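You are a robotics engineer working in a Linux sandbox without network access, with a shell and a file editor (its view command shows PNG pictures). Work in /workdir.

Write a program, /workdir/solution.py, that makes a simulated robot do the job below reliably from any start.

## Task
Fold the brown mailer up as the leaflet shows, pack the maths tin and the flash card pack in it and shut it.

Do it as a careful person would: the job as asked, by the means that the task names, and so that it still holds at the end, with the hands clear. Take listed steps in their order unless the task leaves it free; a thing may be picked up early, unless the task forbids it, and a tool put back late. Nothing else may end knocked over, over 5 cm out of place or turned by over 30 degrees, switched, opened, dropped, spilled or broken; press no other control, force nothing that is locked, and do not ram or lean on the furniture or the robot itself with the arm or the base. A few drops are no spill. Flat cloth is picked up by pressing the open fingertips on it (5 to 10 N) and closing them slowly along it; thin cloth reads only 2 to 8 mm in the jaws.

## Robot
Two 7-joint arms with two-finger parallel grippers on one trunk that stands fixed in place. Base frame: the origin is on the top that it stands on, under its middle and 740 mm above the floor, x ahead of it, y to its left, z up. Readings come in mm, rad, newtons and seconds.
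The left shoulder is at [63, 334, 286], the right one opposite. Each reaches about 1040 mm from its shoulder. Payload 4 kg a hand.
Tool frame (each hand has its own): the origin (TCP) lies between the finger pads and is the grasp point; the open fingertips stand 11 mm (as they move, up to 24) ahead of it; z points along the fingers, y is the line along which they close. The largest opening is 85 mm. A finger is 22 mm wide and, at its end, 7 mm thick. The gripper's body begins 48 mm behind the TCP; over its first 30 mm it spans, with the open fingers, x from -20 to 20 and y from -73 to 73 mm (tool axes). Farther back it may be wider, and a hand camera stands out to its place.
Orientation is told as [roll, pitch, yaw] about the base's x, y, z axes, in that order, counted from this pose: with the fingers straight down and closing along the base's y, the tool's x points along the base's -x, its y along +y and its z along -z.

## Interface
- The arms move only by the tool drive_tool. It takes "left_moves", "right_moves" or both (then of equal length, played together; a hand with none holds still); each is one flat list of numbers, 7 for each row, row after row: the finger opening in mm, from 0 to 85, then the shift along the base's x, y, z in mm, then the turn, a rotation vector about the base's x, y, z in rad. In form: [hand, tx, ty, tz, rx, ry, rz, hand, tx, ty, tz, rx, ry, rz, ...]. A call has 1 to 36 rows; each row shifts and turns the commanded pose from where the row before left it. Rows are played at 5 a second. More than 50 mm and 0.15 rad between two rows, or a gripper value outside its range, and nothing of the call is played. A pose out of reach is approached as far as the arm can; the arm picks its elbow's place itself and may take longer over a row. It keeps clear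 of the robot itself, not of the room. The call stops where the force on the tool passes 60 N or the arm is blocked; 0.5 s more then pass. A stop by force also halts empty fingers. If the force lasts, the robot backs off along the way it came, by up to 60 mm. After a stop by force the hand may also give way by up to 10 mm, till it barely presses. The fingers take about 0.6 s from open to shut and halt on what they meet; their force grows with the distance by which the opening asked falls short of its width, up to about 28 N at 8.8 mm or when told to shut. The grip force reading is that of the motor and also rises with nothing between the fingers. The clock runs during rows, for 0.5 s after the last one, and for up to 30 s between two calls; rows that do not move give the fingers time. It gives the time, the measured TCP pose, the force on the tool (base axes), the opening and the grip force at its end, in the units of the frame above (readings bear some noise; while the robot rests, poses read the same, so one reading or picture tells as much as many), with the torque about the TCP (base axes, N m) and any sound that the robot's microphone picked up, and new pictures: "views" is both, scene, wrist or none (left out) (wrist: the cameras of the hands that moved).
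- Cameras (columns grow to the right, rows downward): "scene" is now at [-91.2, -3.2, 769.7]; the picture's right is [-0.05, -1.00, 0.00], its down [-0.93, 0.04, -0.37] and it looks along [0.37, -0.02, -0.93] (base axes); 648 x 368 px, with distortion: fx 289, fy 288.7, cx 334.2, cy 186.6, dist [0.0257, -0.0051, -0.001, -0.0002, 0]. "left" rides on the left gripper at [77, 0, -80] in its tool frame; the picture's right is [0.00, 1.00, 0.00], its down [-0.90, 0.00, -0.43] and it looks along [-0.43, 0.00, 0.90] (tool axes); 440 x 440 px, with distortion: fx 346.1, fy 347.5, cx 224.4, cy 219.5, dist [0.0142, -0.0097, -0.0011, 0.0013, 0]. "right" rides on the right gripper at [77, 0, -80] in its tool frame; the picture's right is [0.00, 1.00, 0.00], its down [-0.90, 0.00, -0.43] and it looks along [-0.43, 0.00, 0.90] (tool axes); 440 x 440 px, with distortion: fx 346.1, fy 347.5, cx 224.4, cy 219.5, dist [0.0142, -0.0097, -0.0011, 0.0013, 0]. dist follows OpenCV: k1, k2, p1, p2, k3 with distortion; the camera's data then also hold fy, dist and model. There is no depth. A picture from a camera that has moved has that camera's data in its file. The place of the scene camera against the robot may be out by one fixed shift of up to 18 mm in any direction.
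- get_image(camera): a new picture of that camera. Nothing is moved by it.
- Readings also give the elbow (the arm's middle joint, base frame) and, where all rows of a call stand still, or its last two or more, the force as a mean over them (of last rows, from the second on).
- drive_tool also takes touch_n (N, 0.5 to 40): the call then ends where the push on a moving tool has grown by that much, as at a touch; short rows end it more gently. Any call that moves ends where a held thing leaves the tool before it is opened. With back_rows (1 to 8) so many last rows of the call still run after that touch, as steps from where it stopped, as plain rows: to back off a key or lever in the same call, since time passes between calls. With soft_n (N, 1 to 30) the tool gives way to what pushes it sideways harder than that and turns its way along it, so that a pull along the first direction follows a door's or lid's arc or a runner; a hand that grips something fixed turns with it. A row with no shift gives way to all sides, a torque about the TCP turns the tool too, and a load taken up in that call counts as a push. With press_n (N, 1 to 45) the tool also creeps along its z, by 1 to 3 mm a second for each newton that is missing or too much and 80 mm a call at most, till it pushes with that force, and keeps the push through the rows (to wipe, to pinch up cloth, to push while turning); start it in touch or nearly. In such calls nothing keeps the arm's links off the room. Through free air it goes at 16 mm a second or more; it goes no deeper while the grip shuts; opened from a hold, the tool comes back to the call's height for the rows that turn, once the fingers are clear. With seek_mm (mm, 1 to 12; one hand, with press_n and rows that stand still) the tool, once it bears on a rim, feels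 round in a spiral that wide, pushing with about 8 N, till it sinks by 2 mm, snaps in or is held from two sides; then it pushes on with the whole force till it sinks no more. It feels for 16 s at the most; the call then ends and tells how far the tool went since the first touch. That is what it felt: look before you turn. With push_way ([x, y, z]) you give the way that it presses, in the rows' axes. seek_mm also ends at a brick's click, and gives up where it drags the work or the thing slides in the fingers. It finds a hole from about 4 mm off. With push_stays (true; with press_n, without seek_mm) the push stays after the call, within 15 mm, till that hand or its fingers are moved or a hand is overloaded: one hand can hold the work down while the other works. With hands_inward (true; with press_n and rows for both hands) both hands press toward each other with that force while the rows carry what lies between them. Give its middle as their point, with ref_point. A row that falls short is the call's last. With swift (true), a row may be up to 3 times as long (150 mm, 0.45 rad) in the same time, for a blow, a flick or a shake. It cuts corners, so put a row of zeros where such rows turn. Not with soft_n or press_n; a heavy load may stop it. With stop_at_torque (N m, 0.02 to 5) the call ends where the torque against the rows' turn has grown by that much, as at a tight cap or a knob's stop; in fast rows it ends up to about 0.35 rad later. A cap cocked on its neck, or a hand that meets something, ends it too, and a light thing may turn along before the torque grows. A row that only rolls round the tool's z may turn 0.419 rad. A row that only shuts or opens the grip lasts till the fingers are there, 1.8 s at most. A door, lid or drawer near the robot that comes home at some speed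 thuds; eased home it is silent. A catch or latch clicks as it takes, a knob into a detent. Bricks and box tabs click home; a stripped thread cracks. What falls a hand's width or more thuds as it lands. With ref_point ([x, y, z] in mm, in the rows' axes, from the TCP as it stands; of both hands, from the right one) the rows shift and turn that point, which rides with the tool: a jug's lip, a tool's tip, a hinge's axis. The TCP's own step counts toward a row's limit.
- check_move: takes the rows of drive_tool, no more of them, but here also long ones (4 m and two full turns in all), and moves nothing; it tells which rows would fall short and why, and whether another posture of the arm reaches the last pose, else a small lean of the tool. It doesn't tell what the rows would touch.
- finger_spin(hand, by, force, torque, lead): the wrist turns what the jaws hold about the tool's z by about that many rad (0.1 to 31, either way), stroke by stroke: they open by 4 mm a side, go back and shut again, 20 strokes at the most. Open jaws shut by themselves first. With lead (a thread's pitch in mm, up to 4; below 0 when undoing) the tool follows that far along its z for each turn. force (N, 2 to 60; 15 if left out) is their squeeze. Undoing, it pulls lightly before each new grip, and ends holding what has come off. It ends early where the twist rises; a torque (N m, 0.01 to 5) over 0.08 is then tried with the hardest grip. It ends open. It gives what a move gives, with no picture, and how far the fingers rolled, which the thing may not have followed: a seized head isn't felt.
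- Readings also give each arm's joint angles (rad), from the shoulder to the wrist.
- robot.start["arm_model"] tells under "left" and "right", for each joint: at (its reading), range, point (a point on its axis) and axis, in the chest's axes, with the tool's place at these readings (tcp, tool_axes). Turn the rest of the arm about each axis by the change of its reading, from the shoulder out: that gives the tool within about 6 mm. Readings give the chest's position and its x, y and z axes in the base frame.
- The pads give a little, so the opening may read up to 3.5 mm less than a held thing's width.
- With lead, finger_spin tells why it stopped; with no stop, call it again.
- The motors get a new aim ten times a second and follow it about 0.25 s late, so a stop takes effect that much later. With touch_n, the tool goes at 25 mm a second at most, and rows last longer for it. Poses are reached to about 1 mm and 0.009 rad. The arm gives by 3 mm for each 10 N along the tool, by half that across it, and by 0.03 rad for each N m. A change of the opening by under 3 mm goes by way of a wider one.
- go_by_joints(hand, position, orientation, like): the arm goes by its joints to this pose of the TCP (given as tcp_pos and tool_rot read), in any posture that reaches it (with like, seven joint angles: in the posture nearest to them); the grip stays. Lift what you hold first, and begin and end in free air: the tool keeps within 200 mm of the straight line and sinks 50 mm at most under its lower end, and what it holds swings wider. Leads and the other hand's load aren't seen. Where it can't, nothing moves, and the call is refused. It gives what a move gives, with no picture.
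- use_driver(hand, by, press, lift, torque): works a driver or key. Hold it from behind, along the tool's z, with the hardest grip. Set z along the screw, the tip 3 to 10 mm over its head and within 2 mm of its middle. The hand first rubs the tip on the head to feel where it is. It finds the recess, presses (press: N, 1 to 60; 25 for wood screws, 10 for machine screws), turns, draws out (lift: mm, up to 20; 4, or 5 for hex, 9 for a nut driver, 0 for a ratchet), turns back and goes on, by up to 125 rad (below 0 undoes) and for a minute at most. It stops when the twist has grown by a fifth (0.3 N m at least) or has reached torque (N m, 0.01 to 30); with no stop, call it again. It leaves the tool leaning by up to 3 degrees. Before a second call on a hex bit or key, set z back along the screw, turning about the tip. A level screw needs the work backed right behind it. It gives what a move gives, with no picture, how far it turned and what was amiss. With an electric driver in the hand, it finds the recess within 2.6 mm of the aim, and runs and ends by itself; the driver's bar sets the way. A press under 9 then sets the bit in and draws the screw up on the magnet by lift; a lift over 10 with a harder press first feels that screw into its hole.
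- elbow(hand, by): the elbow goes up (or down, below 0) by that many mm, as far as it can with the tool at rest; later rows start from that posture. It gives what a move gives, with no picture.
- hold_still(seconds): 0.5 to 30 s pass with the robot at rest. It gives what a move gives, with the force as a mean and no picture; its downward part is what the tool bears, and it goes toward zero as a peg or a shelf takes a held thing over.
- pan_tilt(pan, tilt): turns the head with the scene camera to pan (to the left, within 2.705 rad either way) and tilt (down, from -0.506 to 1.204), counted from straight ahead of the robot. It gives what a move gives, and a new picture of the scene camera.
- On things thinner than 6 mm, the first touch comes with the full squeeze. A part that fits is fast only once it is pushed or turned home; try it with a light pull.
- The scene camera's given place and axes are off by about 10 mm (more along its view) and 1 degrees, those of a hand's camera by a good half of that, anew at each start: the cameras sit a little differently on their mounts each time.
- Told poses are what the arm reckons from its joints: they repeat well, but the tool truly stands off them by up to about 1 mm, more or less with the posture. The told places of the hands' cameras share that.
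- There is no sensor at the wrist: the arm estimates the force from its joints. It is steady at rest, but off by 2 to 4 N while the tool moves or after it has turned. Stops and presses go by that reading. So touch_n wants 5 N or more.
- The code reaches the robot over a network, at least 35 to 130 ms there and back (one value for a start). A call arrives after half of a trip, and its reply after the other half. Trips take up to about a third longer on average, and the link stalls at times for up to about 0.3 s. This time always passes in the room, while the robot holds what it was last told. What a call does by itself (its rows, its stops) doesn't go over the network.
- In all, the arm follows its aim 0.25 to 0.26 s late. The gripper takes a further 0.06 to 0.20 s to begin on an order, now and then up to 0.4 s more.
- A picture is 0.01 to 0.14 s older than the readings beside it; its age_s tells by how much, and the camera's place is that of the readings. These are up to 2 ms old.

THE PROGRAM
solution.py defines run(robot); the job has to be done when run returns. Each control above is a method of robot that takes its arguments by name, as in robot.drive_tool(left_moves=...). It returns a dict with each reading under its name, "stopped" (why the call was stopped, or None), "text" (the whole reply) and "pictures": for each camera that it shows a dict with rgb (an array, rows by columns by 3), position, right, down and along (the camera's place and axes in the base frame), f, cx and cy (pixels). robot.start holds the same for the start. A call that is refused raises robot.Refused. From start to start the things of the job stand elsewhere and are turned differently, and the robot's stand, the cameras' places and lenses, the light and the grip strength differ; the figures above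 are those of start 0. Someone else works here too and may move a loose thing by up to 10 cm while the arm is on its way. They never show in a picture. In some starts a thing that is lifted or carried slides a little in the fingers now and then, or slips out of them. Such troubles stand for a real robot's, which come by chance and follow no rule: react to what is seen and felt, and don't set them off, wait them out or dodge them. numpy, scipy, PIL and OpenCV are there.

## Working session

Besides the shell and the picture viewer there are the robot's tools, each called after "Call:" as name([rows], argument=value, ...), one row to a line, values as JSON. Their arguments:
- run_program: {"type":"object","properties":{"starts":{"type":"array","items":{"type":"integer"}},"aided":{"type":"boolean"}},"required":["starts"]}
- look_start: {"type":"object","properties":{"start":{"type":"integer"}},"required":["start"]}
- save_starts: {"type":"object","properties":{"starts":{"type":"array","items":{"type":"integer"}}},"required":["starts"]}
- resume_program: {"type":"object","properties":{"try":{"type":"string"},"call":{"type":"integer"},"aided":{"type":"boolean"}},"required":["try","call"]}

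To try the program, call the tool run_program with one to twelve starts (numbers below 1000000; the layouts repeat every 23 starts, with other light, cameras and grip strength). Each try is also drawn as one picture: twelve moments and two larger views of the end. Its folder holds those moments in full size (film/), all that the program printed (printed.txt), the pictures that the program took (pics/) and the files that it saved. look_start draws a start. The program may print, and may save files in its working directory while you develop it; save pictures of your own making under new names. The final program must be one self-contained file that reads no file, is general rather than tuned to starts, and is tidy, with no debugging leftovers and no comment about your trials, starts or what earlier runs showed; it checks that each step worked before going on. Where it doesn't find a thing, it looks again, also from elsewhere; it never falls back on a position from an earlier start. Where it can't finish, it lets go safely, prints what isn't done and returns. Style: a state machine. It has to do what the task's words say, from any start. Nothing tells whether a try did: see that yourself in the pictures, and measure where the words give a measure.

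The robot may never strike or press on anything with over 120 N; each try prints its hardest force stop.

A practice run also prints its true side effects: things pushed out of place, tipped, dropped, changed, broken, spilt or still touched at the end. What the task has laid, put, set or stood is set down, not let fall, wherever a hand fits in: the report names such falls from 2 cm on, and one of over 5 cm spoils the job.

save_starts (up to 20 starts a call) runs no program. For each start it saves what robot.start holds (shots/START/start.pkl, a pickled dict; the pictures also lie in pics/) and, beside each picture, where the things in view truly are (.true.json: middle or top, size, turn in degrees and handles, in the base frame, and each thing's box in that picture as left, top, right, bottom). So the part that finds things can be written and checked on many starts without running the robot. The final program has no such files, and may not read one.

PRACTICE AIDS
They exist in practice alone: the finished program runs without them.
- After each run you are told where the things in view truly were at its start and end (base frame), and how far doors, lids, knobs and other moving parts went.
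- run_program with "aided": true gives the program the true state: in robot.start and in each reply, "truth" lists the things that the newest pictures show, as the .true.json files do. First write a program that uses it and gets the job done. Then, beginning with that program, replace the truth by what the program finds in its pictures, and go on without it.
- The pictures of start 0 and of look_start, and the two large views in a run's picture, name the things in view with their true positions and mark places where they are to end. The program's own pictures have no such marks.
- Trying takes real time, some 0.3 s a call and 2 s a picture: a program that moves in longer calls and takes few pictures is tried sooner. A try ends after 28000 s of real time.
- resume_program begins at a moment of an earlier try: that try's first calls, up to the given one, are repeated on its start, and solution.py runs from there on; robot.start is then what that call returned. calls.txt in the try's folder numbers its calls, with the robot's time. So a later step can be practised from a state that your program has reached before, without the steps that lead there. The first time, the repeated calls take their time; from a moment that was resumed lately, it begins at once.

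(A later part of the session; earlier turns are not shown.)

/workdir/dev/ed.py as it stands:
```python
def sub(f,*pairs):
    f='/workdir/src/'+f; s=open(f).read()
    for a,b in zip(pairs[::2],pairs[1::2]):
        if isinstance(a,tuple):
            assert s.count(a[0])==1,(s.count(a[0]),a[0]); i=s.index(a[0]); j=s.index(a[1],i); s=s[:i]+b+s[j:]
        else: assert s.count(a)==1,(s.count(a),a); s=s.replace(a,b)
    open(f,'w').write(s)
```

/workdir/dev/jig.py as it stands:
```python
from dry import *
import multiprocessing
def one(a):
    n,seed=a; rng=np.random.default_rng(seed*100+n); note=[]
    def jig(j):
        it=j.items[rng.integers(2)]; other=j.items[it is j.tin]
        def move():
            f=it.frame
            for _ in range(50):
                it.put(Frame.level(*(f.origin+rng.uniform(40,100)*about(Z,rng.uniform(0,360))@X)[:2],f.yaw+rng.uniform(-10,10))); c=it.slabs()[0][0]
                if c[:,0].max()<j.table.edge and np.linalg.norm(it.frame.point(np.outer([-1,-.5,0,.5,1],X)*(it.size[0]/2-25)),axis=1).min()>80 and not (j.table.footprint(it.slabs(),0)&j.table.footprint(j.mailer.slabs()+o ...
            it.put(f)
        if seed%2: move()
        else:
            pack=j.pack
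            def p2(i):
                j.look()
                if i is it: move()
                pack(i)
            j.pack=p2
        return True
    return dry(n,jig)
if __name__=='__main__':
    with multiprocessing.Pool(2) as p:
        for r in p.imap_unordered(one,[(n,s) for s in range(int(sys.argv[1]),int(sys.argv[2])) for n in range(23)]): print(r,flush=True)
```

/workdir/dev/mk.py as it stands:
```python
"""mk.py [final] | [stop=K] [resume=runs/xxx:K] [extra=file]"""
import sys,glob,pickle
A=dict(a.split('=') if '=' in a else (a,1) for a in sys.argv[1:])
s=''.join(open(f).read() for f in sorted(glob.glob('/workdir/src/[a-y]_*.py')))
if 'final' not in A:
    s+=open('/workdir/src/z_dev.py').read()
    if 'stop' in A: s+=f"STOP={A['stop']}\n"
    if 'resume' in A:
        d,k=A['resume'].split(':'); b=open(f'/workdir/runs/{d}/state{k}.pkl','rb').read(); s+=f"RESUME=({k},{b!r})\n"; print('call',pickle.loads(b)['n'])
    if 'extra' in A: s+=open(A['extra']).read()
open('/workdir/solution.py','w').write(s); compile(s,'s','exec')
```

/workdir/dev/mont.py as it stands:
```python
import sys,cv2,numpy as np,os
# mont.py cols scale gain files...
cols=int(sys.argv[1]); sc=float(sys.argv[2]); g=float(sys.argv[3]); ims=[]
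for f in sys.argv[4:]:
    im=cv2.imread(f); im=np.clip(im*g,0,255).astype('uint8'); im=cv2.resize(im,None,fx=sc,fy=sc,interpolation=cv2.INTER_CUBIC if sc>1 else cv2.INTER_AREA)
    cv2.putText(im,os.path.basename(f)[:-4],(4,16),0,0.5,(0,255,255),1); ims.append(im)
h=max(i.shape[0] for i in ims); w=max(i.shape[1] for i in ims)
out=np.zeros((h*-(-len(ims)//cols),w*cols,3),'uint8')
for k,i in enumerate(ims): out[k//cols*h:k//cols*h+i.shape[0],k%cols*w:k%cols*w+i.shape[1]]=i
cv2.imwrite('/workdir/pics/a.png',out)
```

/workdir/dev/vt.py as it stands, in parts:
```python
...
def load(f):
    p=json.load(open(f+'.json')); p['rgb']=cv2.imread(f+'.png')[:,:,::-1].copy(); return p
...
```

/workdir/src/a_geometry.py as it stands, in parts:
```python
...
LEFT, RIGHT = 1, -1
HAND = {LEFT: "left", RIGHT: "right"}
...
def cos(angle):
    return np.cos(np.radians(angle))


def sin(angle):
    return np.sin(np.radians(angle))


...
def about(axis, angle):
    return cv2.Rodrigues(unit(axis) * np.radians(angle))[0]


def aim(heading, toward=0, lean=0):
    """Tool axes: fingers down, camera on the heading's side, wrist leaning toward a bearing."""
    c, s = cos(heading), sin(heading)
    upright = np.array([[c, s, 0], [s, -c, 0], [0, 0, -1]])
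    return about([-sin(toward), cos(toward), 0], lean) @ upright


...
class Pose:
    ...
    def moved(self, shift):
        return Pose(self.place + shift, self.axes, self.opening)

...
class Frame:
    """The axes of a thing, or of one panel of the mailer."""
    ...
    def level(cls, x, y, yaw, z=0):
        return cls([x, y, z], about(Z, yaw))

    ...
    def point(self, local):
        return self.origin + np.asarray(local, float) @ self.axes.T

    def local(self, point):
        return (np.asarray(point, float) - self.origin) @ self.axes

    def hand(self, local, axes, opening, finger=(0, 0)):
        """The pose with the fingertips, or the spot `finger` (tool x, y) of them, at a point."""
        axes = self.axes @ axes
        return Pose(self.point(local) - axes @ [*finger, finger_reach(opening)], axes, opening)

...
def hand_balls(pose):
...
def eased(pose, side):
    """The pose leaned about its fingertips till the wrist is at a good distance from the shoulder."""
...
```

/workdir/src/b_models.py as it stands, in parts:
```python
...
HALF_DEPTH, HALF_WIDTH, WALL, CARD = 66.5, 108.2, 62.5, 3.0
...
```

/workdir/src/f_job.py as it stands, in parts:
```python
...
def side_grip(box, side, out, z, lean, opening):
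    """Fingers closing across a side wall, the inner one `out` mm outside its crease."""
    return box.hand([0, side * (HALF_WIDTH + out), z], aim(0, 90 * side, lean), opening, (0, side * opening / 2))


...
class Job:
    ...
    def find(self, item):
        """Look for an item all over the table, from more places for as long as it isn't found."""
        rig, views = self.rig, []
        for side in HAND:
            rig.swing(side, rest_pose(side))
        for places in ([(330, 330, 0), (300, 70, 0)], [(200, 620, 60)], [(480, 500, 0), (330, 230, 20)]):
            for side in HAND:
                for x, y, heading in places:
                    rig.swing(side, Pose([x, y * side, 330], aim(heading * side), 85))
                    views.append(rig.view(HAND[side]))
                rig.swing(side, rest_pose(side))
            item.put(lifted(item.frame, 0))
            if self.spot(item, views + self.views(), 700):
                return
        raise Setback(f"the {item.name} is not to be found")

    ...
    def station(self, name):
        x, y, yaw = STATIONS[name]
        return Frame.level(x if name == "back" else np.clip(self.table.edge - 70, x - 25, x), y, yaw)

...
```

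View /workdir/pics/ends.png

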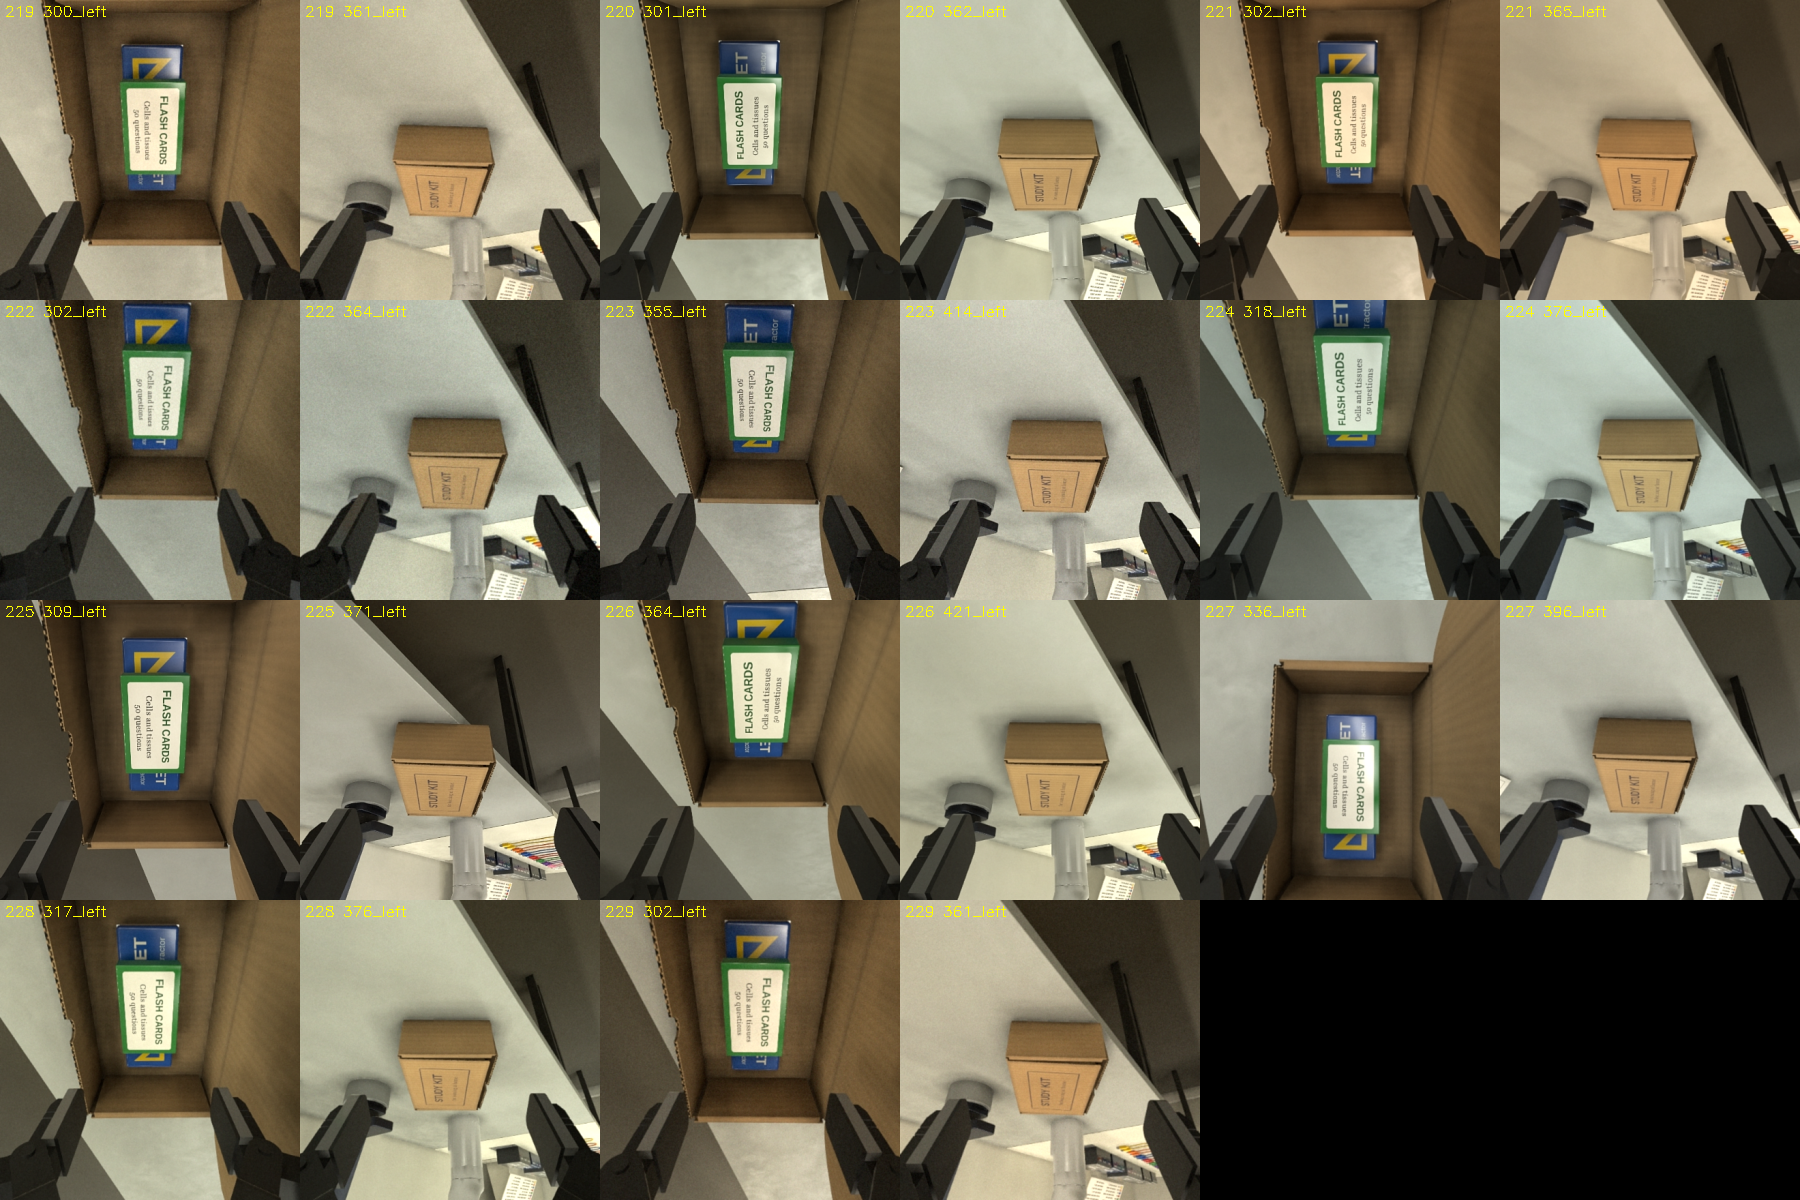

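```bash
cd /workdir/runs/097_start226/pics; python3 /workdir/dev/mont.py 3 1 1.6 090_scene.png 085_right.png 236_scene.png 237_right.png 249_scene.png 251_right.png 265_scene.png 266_right.png 333_scene.png; sed -n 1,78p /workdir/src/f_job.py; for f in 085_right 334_right 338_right; do cat $f.json | tr -d '\n ' | cut -c1-300; echo; done
```

```text
# ---------------------------------------------------------------- hand poses on the mailer

def rest_pose(side):
    return Pose([330, 650 * side, 280], aim(50 * side), 85)


def ready_pose(side):
    """Clear of the mailer, with the hand's camera on it."""
    return Pose([390, 220 * side, 210], aim(55 * side, 55 * side, 30), 85)


def with_front(box, pose, angle):
    """A pose that rides with the front wall as that is raised by an angle."""
    return pose.swung(box.point([HALF_DEPTH, 0, CARD / 2]), box.axes[:, 1], -angle)


def front_pinch(box, side, angle, opening, height=33):
    v, lean = (70, 0) if side == LEFT else (-75, 8)
    return with_front(box, box.hand([HALF_DEPTH, v, height], aim(-90, -90, lean), opening), angle - 90)


def tipped(box, pose, side, angle):
    """A pose that rides with the blank as one side of it is lifted off the table."""
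    return pose.swung(box.point([0, -240 * side, 0]), box.axes[:, 0], side * angle)


def side_grip(box, side, out, z, lean, opening):
    """Fingers closing across a side wall, the inner one `out` mm outside its crease."""
    return box.hand([0, side * (HALF_WIDTH + out), z], aim(0, 90 * side, lean), opening, (0, side * opening / 2))


def lid_frame(box, back=85, fold=0):
    """On the lid's crease: x out of the lid's inner face, z along the lid."""
    return Frame(box.point([-HALF_DEPTH - WALL * cos(back), 0, CARD / 2 + WALL * sin(back)]),
                 box.axes @ about(Y, back - 90 + fold))


def wing_grip(lid, side, ahead, out, opening, along=72):
    """Fingers closing across a folded wing, the inner one `out` mm outside its crease."""
    return eased(lid.hand([ahead, side * (LID_HALF_WIDTH + out), along], aim(90 * side, 90 * side, 45),
                          opening, (0, side * opening / 2)), side)


def corner_grip(box, fold, opening, lean, tuck=103):
    """Open fingers astride the tuck flap's crease, one on the lid and one on the flap."""
    lid = lid_frame(Frame.level(0, 0, 0), 88, fold)
    along_lid = lid.axes[:, 2]
    along_tuck = about(Y, tuck) @ along_lid
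    corner = lid.point([0, 0, LID_DEPTH]) + 2 * unit(along_lid - along_tuck)
    on_lid, on_tuck = np.linalg.lstsq(np.array([along_lid, along_tuck]).T, opening * about(Y, lean) @ X, rcond=None)[0]
    return box.hand(corner + (on_tuck * along_tuck - on_lid * along_lid) / 2, aim(90, 0, lean), opening)


# Where the mailer stands for each step (x, y, yaw), so that both hands reach it.
STATIONS = {
    "back": (268, 4, 55), "handover": (240, 0, 0),
    ("ears", RIGHT): (250, -10, 30), ("ears", LEFT): (255, 10, -25),
    ("roll", RIGHT): (230, -10, 15), ("roll", LEFT): (230, 10, -15),
    ("wing", RIGHT): (240, 0, 35), ("wing", LEFT): (240, 0, -35),
}


def wall_shapes(side):
    """A side wall raised but straight, sprung back from being rolled, and rolled."""
    return [{("outer", side): outer, ("top", side): top, ("inner", side): inner}
            for outer, top, inner in ((22, 0, 0), (42, 0, 0), (46, 25, 20), (20, 52, 58), (35, 52, 58), (50, 50, 60),
                                      (88, 72, 82), (90, 81, 98))]


# The lid untouched, sprung back from being lowered, and tucked in.
LID_SHAPES = [{"lid": lid, "tuck": tuck}
              for lid, tuck in ((0, 0), (0, 52), (12, 52), (24, 52), (36, 52), (48, 52), (72, 100), (82, 94), (92, 88))]


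# ---------------------------------------------------------------- the job

{"position":[208.3,-498.1,163.6],"right":[-0.8653,0.5014,-0.0015],"down":[0.2237,0.3887,0.8938],"along":[0.4486,0.7731,-0.4484],"f":346.1,"cx":224.4,"cy":219.5,"fy":347.5,"dist":[0.0142,-0.0097,-0.0011,0.0013,0],"model":"radial","age_s":0.042}

{"position":[351.5,-268.9,203.3],"right":[0.8628,-0.5056,0.0013],"down":[-0.4221,-0.7189,0.5523],"along":[-0.2783,-0.4771,-0.8336],"f":346.1,"cx":224.4,"cy":219.5,"fy":347.5,"dist":[0.0142,-0.0097,-0.0011,0.0013,0],"model":"radial","age_s":0.03}

{"position":[346.0,-278.2,94.6],"right":[0.8623,-0.5065,-0.0004],"down":[-0.4223,-0.7194,0.5515],"along":[-0.2796,-0.4754,-0.8342],"f":346.1,"cx":224.4,"cy":219.5,"fy":347.5,"dist":[0.0142,-0.0097,-0.0011,0.0013,0],"model":"radial","age_s":0.039}
```

View /workdir/pics/a.png

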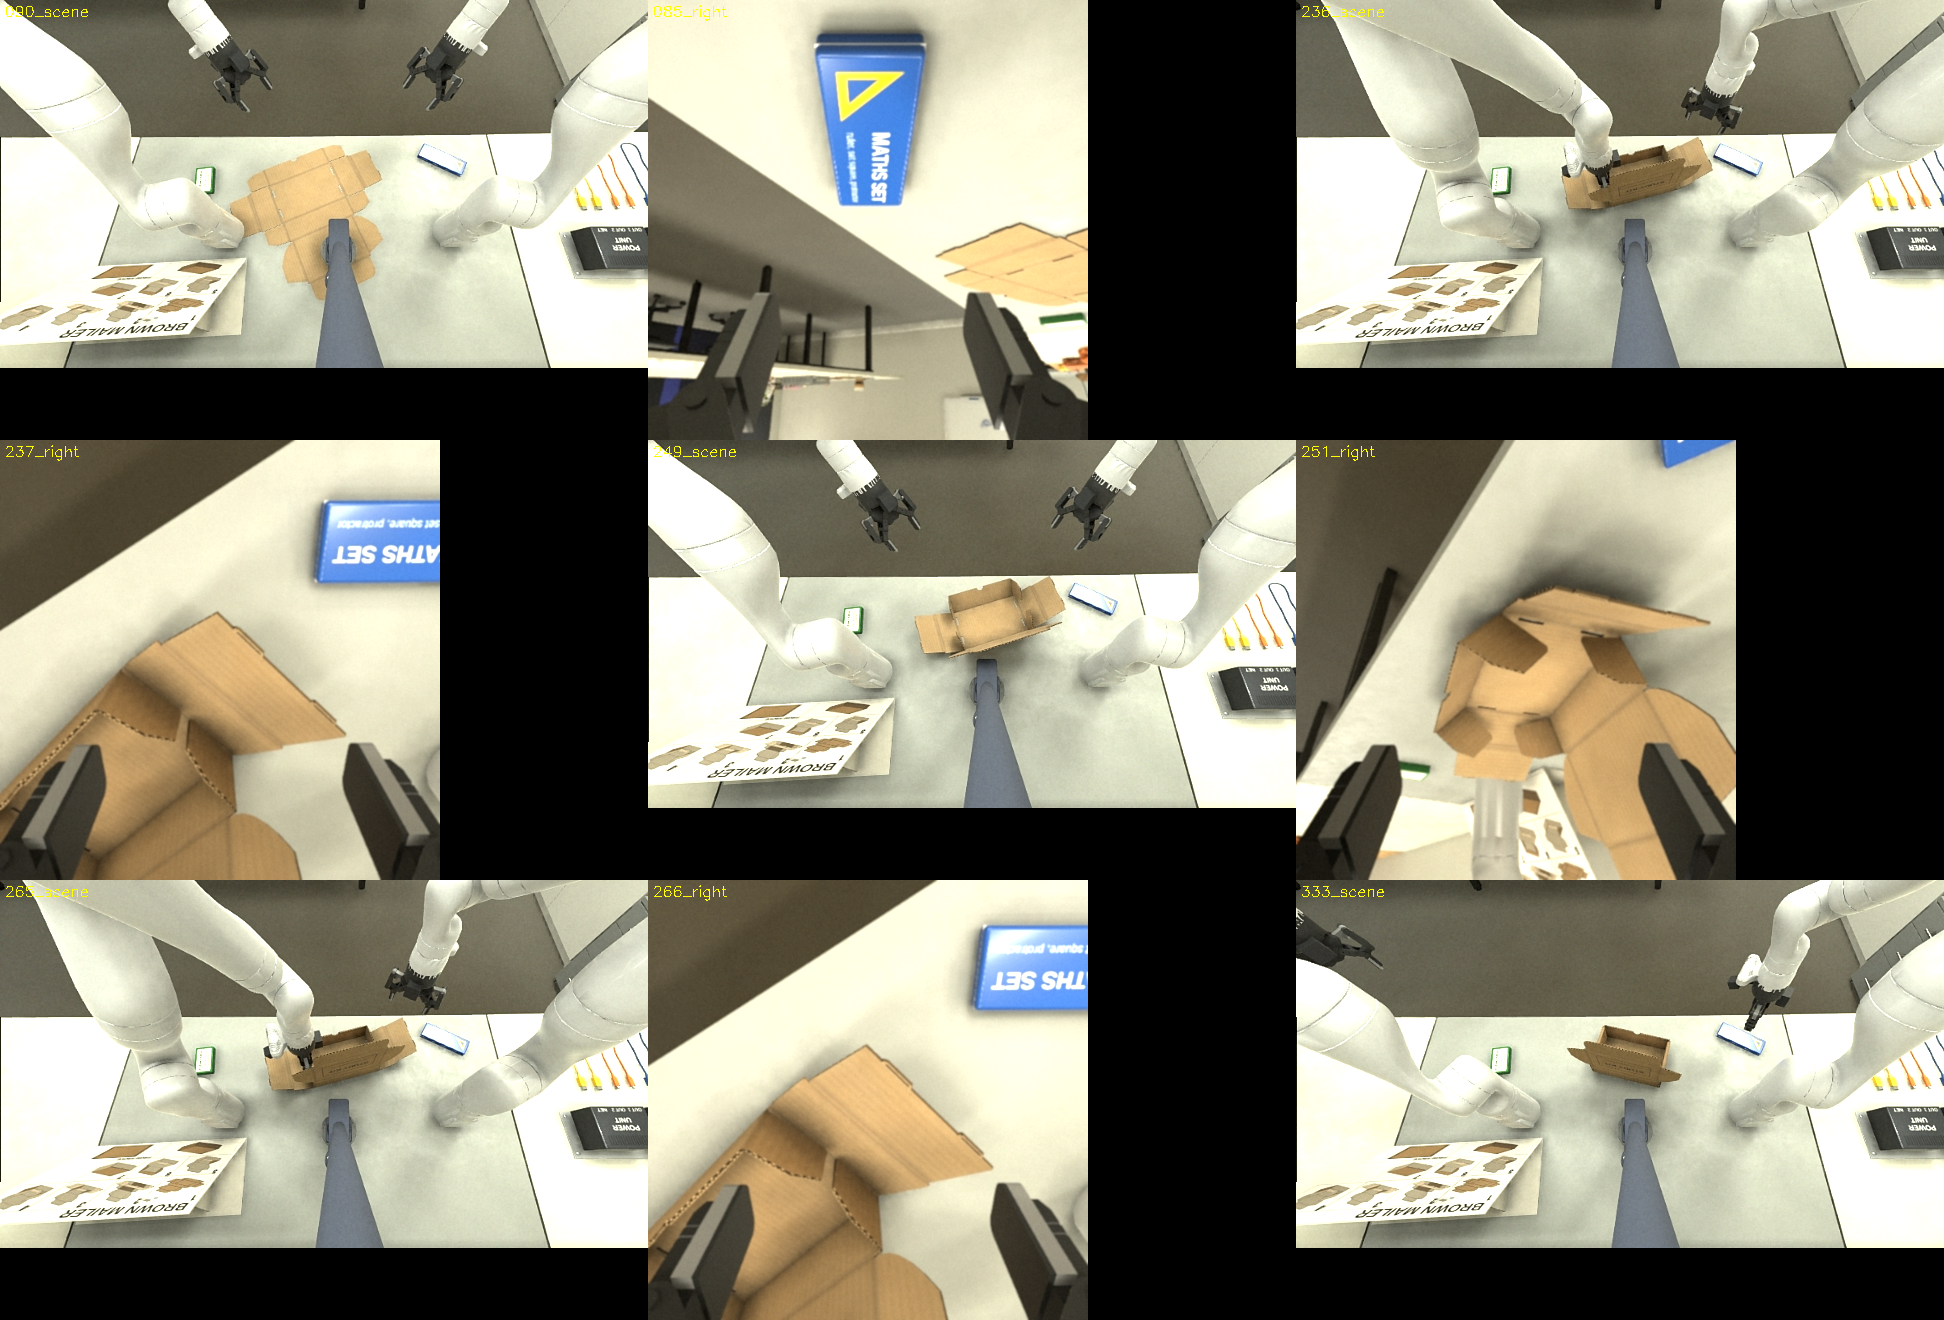

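```bash
cd /workdir/dev; ls; cat > /tmp/t2.py <<'E'
src=''.join(open('/workdir/src/'+f).read() for f in ['a_geometry.py','b_models.py','c_vision.py','d_rig.py','e_planning.py','f_job.py'])
exec(src)
import json
box=Frame.level(230,-10,15)
p=eased(side_grip(box,RIGHT,142,20,25,20),RIGHT)
for s in (-1,1):
  for x in (-11,11): print('finger corner',np.round(p.tip+p.axes@[x,s*17,0]), np.round(box.local(p.tip+p.axes@[x,s*17,0])))
b=hand_balls(p); print(np.round([[*box.local(q[:3]),q[3]] for q in b if q[2]-q[3]<30]))
for f,pts in (('237_right',[(326,61),(320,141)]),('266_right',[(336,46),(330,128)])):
  c=json.load(open(f'/workdir/runs/097_start226/pics/{f}.json'))
  for u,v in pts:
    d=np.array(c['along'])+np.array(c['right'])*(u-c['cx'])/c['f']+np.array(c['down'])*(v-c['cy'])/c['fy']
    print(f,'tin corner',np.round(c['position']+d*(17-c['position'][2])/d[2]))
box=Frame.level(268,4,55)
def under(angle, radius, v, lean):
    place = [-HALF_DEPTH - radius * cos(angle) - 8 * sin(angle), v, radius * sin(angle) + 3 - 5 * cos(angle)]
    return eased(box.hand(place, aim(50, -130, lean), 0), RIGHT)
def outside(distance, ahead, height):
    return under(0, 170, -75, 61).moved(distance * about(Z, box.yaw - 130) @ X + [ahead, 0, height])
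p=outside(55,0,24)
for s in (-1,1):
  for x in (-11,11): print('back finger corner',np.round(p.tip+p.axes@[x,s*7,0]), np.round(box.local(p.tip+p.axes@[x,s*7,0])))
b=hand_balls(p); print(np.round([q for q in b if q[2]-q[3]<30]))
E
python3 /tmp/t2.py
```

```text
dry.py
ed.py
ends.py
exp.py
exp_old.py
f_job_lean.py
f_job_perside.py
final_v1.py
final_v2.py
final_v3.py
jig.py
jig.txt
last.sh
lib0.py
lib1.py
lib1_old.py
mk.py
mk.sh
mont.py
planar.py
proto
rect.py
rf.py
rh.py
rl.py
rs.py
rv.py
sq.sh
sum.sh
survey.py
t.py
t1.py
t2.py
top.py
vt.py
x_again.py
x_drop.py
x_f2.py
x_foot.py
x_hold.py
x_leaf.py
x_scoop.py
x_shut.py
x_sq.py
x_sq0.py
x_tmp.py
x_tuck.py
finger corner [ 282. -248.   23.] [ -11. -244.   23.]
finger corner [ 304. -243.   23.] [  11. -244.   23.]
finger corner [ 290. -278.    9.] [ -11. -275.    9.]
finger corner [ 312. -272.    9.] [  11. -275.    9.]
[[  -0. -284.   31.   10.]]
237_right tin corner [ 353. -286.   17.]
237_right tin corner [ 307. -262.   17.]
266_right tin corner [ 355. -294.   17.]
266_right tin corner [ 310. -271.   17.]
back finger corner [ 203. -293.   12.] [-281. -117.   12.]
back finger corner [ 200. -283.   32.] [-274. -109.   32.]
back finger corner [ 216. -289.   12.] [-270. -126.   12.]
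back finger corner [ 213. -279.   32.] [-263. -118.   32.]
[[ 240. -407.   51.   22.]
 [ 208. -308.   34.   10.]
 [ 211. -320.   41.   11.]
 [ 219. -304.   34.   10.]
 [ 223. -317.   41.   11.]]
```

```bash
cd /workdir/dev; cat ed.py | head -20; cat dry.py; grep -n "def fill_hulls" -A10 ../src/*.py; ls ../shots | tr '\n' ' '
```

```text
def sub(f,*pairs):
    f='/workdir/src/'+f; s=open(f).read()
    for a,b in zip(pairs[::2],pairs[1::2]):
        if isinstance(a,tuple):
            assert s.count(a[0])==1,(s.count(a[0]),a[0]); i=s.index(a[0]); j=s.index(a[1],i); s=s[:i]+b+s[j:]
        else: assert s.count(a)==1,(s.count(a),a); s=s.replace(a,b)
    open(f,'w').write(s)
"""Kinematic dry run: perfect vision, reports reach and clearance warnings."""
from vt import *
import vt
ii=lambda v:','.join(str(round(x)) for x in v)
class Fake:
    class Refused(Exception): pass
    def __init__(s,n): s.start=pickle.load(open(f'/workdir/shots/{n}/start.pkl','rb')); s.r=dict(s.start,text='',stopped=None); s.warn={}; s.t=0
    def pose(s,h): return Pose(s.r[h+'_tcp_pos'],rot_of(s.r[h+'_tool_rot']),s.r[h+'_width'])
    def check(s):
        f=sys._getframe(1)
        while not isinstance(f.f_locals.get('self'),Job): f=f.f_back
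        P={k:s.pose(h) for k,h in HAND.items()}; B={k:hand_balls(p) for k,p in P.items()}; A=np.vstack(list(B.values()))
        for n,v,lim in [('hands',gap(B[1],B[-1]),5),('trunk',gap(A,TRUNK),5),('table',(A[:,2]-A[:,3]).min(),-3)]+[('wrist'+HAND[k][0],np.linalg.norm(P[k].wrist-shoulder(k)),247) for k in P]:
            key=f'{f.f_code.co_name}:{f.f_lineno} {n}'
            if v<lim: s.warn[key]=min(s.warn.get(key,999),round(v))
    def drive_tool(s,**k):
        R={h:np.reshape(k[h+'_moves'],(-1,7)) for h in HAND.values() if h+'_moves' in k}
        for i in range(len(next(iter(R.values())))):
            for h,r in R.items():
                r=r[i]; assert np.linalg.norm(r[1:4])<=50 and np.linalg.norm(r[4:])<=.15 and 0<=r[0]<=85
                s.r[h+'_tcp_pos']=np.array(s.r[h+'_tcp_pos'])+r[1:4]; s.r[h+'_tool_rot']=(Rotation.from_rotvec(r[4:])*Rotation.from_euler('xyz',s.r[h+'_tool_rot'])).as_euler('xyz'); s.r[h+'_width']=r[0]
            s.check(); s.t+=.2
        s.t+=.7; return dict(s.r)
    def go_by_joints(s,hand,position,orientation,like): s.r[hand+'_tcp_pos']=position; s.r[hand+'_tool_rot']=orientation; s.check(); s.t+=4; return dict(s.r)
    def check_move(s,**k): return {'text':'every row is in reach'}
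EDGE={9:275,6:335,7:335,10:335,11:335,18:335}
def dry(n,jig=None):
    r=Fake(n); j=Job(r); T=truth(n); m=T['brown mailer']; j.mailer.put(Frame.level(*m['centre'][:2],m['yaw']-90))
    for it in j.items: it.put(Frame.level(*T[it.name]['centre'][:2],T[it.name]['yaw']))
    t=j.table=Table.__new__(Table); t.edge=EDGE.get(n,370); C=t.CELLS; y=m['centre'][1]; t.bare=np.uint8((C[...,0]<t.edge)&(C[...,1]>(-410 if y>90 else -520))&(C[...,1]<(480 if y<-50 else 600))&(np.hypot(C[...,0]-60,abs(C[...,1])-330)>55)&(np.hypot(C[...,0],C[...,1])>60))
    if jig and not jig(j): return
    j.look=lambda *a,**k:(j.mailer.state.update(j.folds),j.mailer.frame)[1]; j.views=lambda *a:[]; j.rig.view=lambda c:None; j.spot=lambda *a,**k:True; j.slid=lambda *a:0; vt.require=lambda *a:0; j.rig.clicks=4
    hover=j.hover; out=[]
    def hv(item,ways):
        t=time.time(); h,w,g=hover(item,ways); out.append(f"{item.name[0]}({ii([*item.frame.origin[:2],item.frame.yaw])}){HAND[h.side][0]}{h.lean}>{'box' if g.origin[2] else ii([*g.origin[:2],g.yaw])}"+(f' {time.time()-t:.0f}s' if time.time()-t>2 else '')); return h,w,g
    j.hover=hv
    for s in HAND: j.rig.told[s]=rest_pose(s); r.r[HAND[s]+'_tcp_pos']=rest_pose(s).place; r.r[HAND[s]+'_tool_rot']=[0,0,np.radians(50*s+180)]
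    try:
        for name in list(STATES)[1:]:
            if not jig or 'pack' in name or 'room' in name: STATES[name][0](j)
            elif 'roll the left' in name:
                j.folds.update({"front":86,"back":85,**{(k,s):a for s in HAND for k,a in (('outer',90),('top',82),('inner',98),('front ear',90),('back ear',90))}}); j.mailer.put(j.station(('roll',1)))
    except Setback as e: out.append(f'FAIL {name} {e} '+str([ii(i.state.values()) for i in j.items]))
    return f"{n} {r.t:.0f}s "+' '.join(out)+' '+' '.join(f'[{k} {v}]' for k,v in r.warn.items())
if __name__=='__main__':
    for n in map(int,sys.argv[1:]) if sys.argv[1:] else range(23): print(dry(n),flush=True)
../src/c_vision.py:33:def fill_hulls(shape, clouds):
../src/c_vision.py-34-    mask = np.zeros(shape, np.uint8)
../src/c_vision.py-35-    for cloud in clouds:
../src/c_vision.py-36-        cloud = cloud[np.isfinite(cloud[..., 0])]
../src/c_vision.py-37-        if len(cloud) > 2:
../src/c_vision.py-38-            cv2.fillConvexPoly(mask, cv2.convexHull((cloud * 16).astype(np.int32)), 1, shift=4)
../src/c_vision.py-39-    return mask
../src/c_vision.py-40-
../src/c_vision.py-41-
../src/c_vision.py-42-class View:
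../src/c_vision.py-43-    """One picture, with the part of it that the robot itself hides."""
0 1 10 11 12 13 14 15 16 17 18 19 2 20 21 22 3 4 5 6 7 8 9 
```

```bash
cd /workdir/dev; nproc; cat jig.py; (python3 dry.py > /tmp/dry_old.txt); python3 - <<'E'
from ed import sub
sub('f_job.py','''        for side in HAND:
            swept.append(self.station(("ears", side)).point([(-20, 0, 0), (20, 0, 0), (0, 295 * side, 0)]))
''','''        # Fingers come down to the table behind the lid and beyond the side flaps.
        swept.append(self.station("back").point([(-240, -80, 0), (-288, -122, 0), (-274, -134, 0)]))
        for step, side in itertools.product(("ears", "roll"), HAND):
            swept.append(self.station((step, side)).point([(u, v * side, 0) for u in (-11, 11) for v in (0, 288)]))
''')
E
python3 dry.py > /tmp/dry_new.txt; diff /tmp/dry_old.txt /tmp/dry_new.txt | cut -c1-260
```

```text
2
from dry import *
def one(a):
    n,seed=a; rng=np.random.default_rng(seed*100+n); note=[]
    def jig(j):
        it=j.items[rng.integers(2)]; other=j.items[it is j.tin]
        def move():
            f=it.frame
            for _ in range(50):
                it.put(Frame.level(*(f.origin+rng.uniform(40,100)*about(Z,rng.uniform(0,360))@X)[:2],f.yaw+rng.uniform(-10,10))); c=it.slabs()[0][0]
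                if c[:,0].max()<j.table.edge and np.linalg.norm(it.frame.point(np.outer([-1,-.5,0,.5,1],X)*(it.size[0]/2-25)),axis=1).min()>80 and not (j.table.footprint(it.slabs(),0)&j.table.footprint(j.mailer.slabs()+other.slabs(),10)).any(): return
            it.put(f)
        if seed%2: move()
        else:
            pack=j.pack
            def p2(i):
                j.look()
                if i is it: move()
                pack(i)
            j.pack=p2
        return True
    return dry(n,jig)
if __name__=='__main__':
    with multiprocessing.Pool(2) as p:
        for r in p.imap_unordered(one,[(n,s) for s in range(int(sys.argv[1]),int(sys.argv[2])) for n in range(23)]): print(r,flush=True)
1,23c1,23
< 0 557s f(71,168,109)l16>240,320,180 m(247,-449,-152)r16>260,-200,-150 m(260,-200,-150)r8>box f(240,320,180)l16>box [shut:1464 hands 2]
< 1 609s m(261,-404,-168)r16>260,-200,180 m(260,-200,180)r8>box f(247,367,128)r8>box [shut:1464 hands 2]
< 2 568s m(133,-154,113)r16>260,-340,30 m(260,-340,30)l8>box f(221,508,16)l8>box [shut:1464 hands 2]
< 3 629s m(205,-326,-59)r30>280,-360,-30 m(280,-360,-30)r8>box f(205,343,14)l23>240,240,0 3s f(240,240,0)l16>box [shut:1464 hands 2]
< 4 632s m(194,-336,-101)r38>300,-360,-120 m(300,-360,-120)r8>box f(193,400,-164)l23>240,240,180 3s f(240,240,180)l16>box [shut:1464 hands 2]
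< 5 571s m(249,-200,-146)r16>260,-340,-150 m(260,-340,-150)l8>box f(255,473,-67)l16>box [shut:1464 hands 2]
< 6 585s m(217,-380,85)l-8>box f(216,397,-144)l16>box [shut:1464 hands 2]
< 7 605s m(240,-347,147)r16>240,-480,180 m(240,-480,180)r8>box f(207,407,-49)r-23>box [shut:1464 hands 2]
< 8 580s f(168,232,145)l23>240,320,180 m(307,-410,103)r0>box f(240,320,180)l16>box [shut:1464 hands 2]
< 9 566s f(74,208,-142)r8>180,320,0 m(177,-522,64)l-46>180,-260,60 m(180,-260,60)l0>box f(180,320,0)r8>box [wipe_over:1220 wristr 246] [wipe_over:1220 wristl 246] [shut:1464 hands 2]
< 10 614s m(7,-119,150)l0>220,-160,-150 m(220,-160,-150)r23>220,-360,180 m(220,-360,180)r30>240,-200,180 m(240,-200,180)r8>box f(218,460,-151)l16>box [shut:1464 hands 2]
< 11 556s m(235,-346,144)r16>240,-480,180 m(240,-480,180)r8>box f(189,441,-34)l38>220,260,-30 2s f(220,260,-30)l16>box [shut:1464 hands 2]
< 12 571s m(68,-205,10)r38>280,-360,-30 m(280,-360,-30)r8>box f(339,395,94)l0>box [shut:1464 hands 2]
< 13 568s m(118,-191,-135)l8>280,440,150 m(280,440,150)l8>box f(313,550,-28)l0>box [shut:1464 hands 2]
< 14 536s m(174,-182,-56)l8>260,-340,30 m(260,-340,30)l8>box f(229,561,25)l0>box [shut:1464 hands 2]
< 15 543s m(150,-188,54)l0>320,480,90 m(320,480,90)l0>box f(174,518,-172)l16>box [shut:1464 hands 2]
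< 16 631s m(202,-367,-158)r30>240,-200,180 m(240,-200,180)r8>box f(217,353,176)l23>240,240,180 3s f(240,240,180)l16>box [shut:1464 hands 2]
< 17 554s m(172,-207,-49)r-46>300,360,-60 m(300,360,-60)l8>box f(20,466,25)l38>240,320,0 3s f(240,320,0)l16>box [shut:1464 hands 2]
< 18 542s m(93,-162,15)l8>280,440,90 m(280,440,90)l8>box f(203,611,-95)l0>box [shut:1464 hands 2]
< 19 563s m(40,-178,-178)l16>280,-340,-150 m(280,-340,-150)r8>box f(227,430,7)l16>box [shut:1464 hands 2]
< 20 604s m(195,-356,-128)r30>300,-340,-120 m(300,-340,-120)r8>box f(234,364,91)l-30>box [shut:1464 hands 2]
< 21 633s m(250,-328,180)r16>300,-360,-120 f(307,299,122)l8>280,320,180 m(300,-360,-120)r8>box f(280,320,180)l8>box [shut:1464 hands 2]
< 22 536s m(179,-219,36)l-8>300,360,120 m(300,360,120)l8>box f(201,528,-179)l8>box [shut:1464 hands 2]
---
> 0 557s f(71,168,109)r-8>260,340,30 m(247,-449,-152)r16>260,-200,-150 3s m(260,-200,-150)r8>box f(260,340,30)l16>box [shut:1466 hands 2]
> 1 609s m(261,-404,-168)r16>260,-200,180 m(260,-200,180)r8>box f(247,367,128)r8>box [shut:1466 hands 2]
> 2 596s m(133,-154,113)r16>240,-360,0 m(240,-360,0)r16>240,-200,0 m(240,-200,0)r8>box f(221,508,16)l8>box [shut:1466 hands 2]
> 3 629s m(205,-326,-59)r30>280,-400,-60 m(280,-400,-60)r8>box f(205,343,14)l23>240,240,0 3s f(240,240,0)l16>box [shut:1466 hands 2]
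> 4 633s m(194,-336,-101)l-16>280,-400,-60 m(280,-400,-60)r8>box f(193,400,-164)l23>240,240,180 3s f(240,240,180)l16>box [shut:1466 hands 2]
> 5 599s m(249,-200,-146)r16>240,-360,180 m(240,-360,180)r16>240,-200,180 m(240,-200,180)r8>box f(255,473,-67)l16>box [shut:1466 hands 2]
> 6 609s m(217,-380,85)r38>240,-480,180 m(240,-480,180)r8>box f(216,397,-144)l16>box [shut:1466 hands 2]
> 7 605s m(240,-347,147)r16>240,-480,180 m(240,-480,180)r8>box f(207,407,-49)r-23>box [shut:1466 hands 2]
> 8 581s f(168,232,145)l23>260,340,-150 m(307,-410,103)r0>box f(260,340,-150)l16>box [shut:1466 hands 2]
> 9 566s f(74,208,-142)r8>180,320,0 m(177,-522,64)l-46>180,-260,60 m(180,-260,60)l0>box f(180,320,0)r8>box [wipe_over:1222 wristr 246] [wipe_over:1222 wristl 246] [shut:1466 hands 2]
> 10 614s m(7,-119,150)l0>220,-160,-150 m(220,-160,-150)r23>220,-360,180 m(220,-360,180)r30>240,-200,180 m(240,-200,180)r8>box f(218,460,-151)l16>box [shut:1466 hands 2]
> 11 556s m(235,-346,144)r16>240,-480,180 m(240,-480,180)r8>box f(189,441,-34)l38>220,260,-30 3s f(220,260,-30)l16>box [shut:1466 hands 2]
> 12 571s m(68,-205,10)r38>280,-400,-60 m(280,-400,-60)r8>box f(339,395,94)l0>box [shut:1466 hands 2]
> 13 568s m(118,-191,-135)l8>280,440,150 m(280,440,150)l8>box f(313,550,-28)l0>box 2s [shut:1466 hands 2]
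> 14 560s m(174,-182,-56)r23>220,-360,180 m(220,-360,180)r30>240,-200,180 3s m(240,-200,180)r8>box f(229,561,25)l0>box [shut:1466 hands 2]
> 15 543s m(150,-188,54)l0>320,480,90 m(320,480,90)l0>box f(174,518,-172)l16>box [shut:1466 hands 2]
> 16 631s m(202,-367,-158)r30>240,-200,180 m(240,-200,180)r8>box f(217,353,176)l23>240,240,180 3s f(240,240,180)l16>box [shut:1466 hands 2]
> 17 555s m(172,-207,-49)l8>280,400,-30 m(280,400,-30)l8>box f(20,466,25)l38>240,320,0 3s f(240,320,0)l16>box [shut:1466 hands 2]
> 18 542s m(93,-162,15)l8>280,440,90 m(280,440,90)l8>box f(203,611,-95)l0>box [shut:1466 hands 2]
> 19 566s m(40,-178,-178)l8>180,540,180 m(180,540,180)l8>box f(227,430,7)l16>box [shift:1316 wristl 245] [shut:1466 hands 2]
> 20 604s m(195,-356,-128)r30>280,-400,-150 m(280,-400,-150)r8>box f(234,364,91)l-30>box [shut:1466 hands 2]
> 21 630s m(250,-328,180)r16>280,-400,150 f(307,299,122)l8>300,360,150 m(280,-400,150)r8>box f(300,360,150)l8>box [shut:1466 hands 2]
> 22 541s m(179,-219,36)l0>300,440,60 m(300,440,60)l0>box f(201,528,-179)l8>box [shut:1466 hands 2]
```

```bash
cd /workdir/dev; grep -c . jig.txt; grep -c FAIL jig.txt; timeout 560 python3 jig.py 0 4 > /tmp/jig_new.txt; grep -c . /tmp/jig_new.txt; grep FAIL /tmp/jig_new.txt | cut -c1-260; python3 mk.py; cat sum.sh
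```

```text
184
5
92
9 0s FAIL make room no hand can move the flash card pack ['177,-522,0,64,0', '100,279,0,-149,0'] 
17 46s m(172,-207,-49)l8>280,400,-30 m(280,400,-30)l8>box FAIL pack the flash cards no hand can move the flash card pack ['232,9,3,-105,0', '10,383,0,28,0'] 
10 0s FAIL make room no hand can move the maths tin ['-39,-205,0,154,0', '218,460,0,-151,0'] 
12 0s FAIL make room no hand can move the maths tin ['11,-229,0,0,0', '339,395,0,94,0'] 
cd /workdir; N=$(ls -d runs/*|sort -V|tail -1|cut -d_ -f1); for d in ${N}_*; do echo "${d#runs/} $(grep -E 'click|thud' $d/log.txt | awk '{printf "%s%s ", $5, /thud/?"(thud)":""}') $(for n in maths flash; do grep "MOVED.* $n" $d/log.txt | tail -1 | sed 's/.*>//' | tr '\n' ' '; done)"; grep -E '!!|rot off' $d/log.txt | grep -v 'left the tool' | cut -c1-170; done
```

```bash
cd /workdir/dev; grep FAIL jig.txt | cut -c1-230; echo; grep -c "practice harness" ../solution.py; grep -n "Fingers come down" -A4 ../solution.py; awk 'length>120' ../src/[a-f]*.py; ls ../runs | tail -2
```

```text
9 0s FAIL make room no hand can move the flash card pack ['177,-522,0,64,0,0', '100,279,0,-149,0,0'] 
17 47s m(172,-207,-49)r-46>300,360,-60 m(300,360,-60)l8>box FAIL pack the flash cards no hand can move the flash card pack ['232,9,3,-105,0,0', '10,383,0,28,0,0'] 
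10 0s FAIL make room no hand can move the maths tin ['-39,-205,0,154,0,0', '218,460,0,-151,0,0'] 
12 0s FAIL make room no hand can move the maths tin ['11,-229,0,0,0,0', '339,395,0,94,0,0'] 
9 0s FAIL make room no hand can move the flash card pack ['177,-522,0,64,0,0', '-2,213,0,-150,0,0'] 

1
1003:        # Fingers come down to the table behind the lid and beyond the side flaps.
1004-        swept.append(self.station("back").point([(-240, -80, 0), (-288, -122, 0), (-274, -134, 0)]))
1005-        for step, side in itertools.product(("ears", "roll"), HAND):
1006-            swept.append(self.station((step, side)).point([(u, v * side, 0) for u in (-11, 11) for v in (0, 288)]))
1007-        for item, other in 2 * [self.items] + 2 * [self.items[::-1]]:
097_start228
097_start229
```

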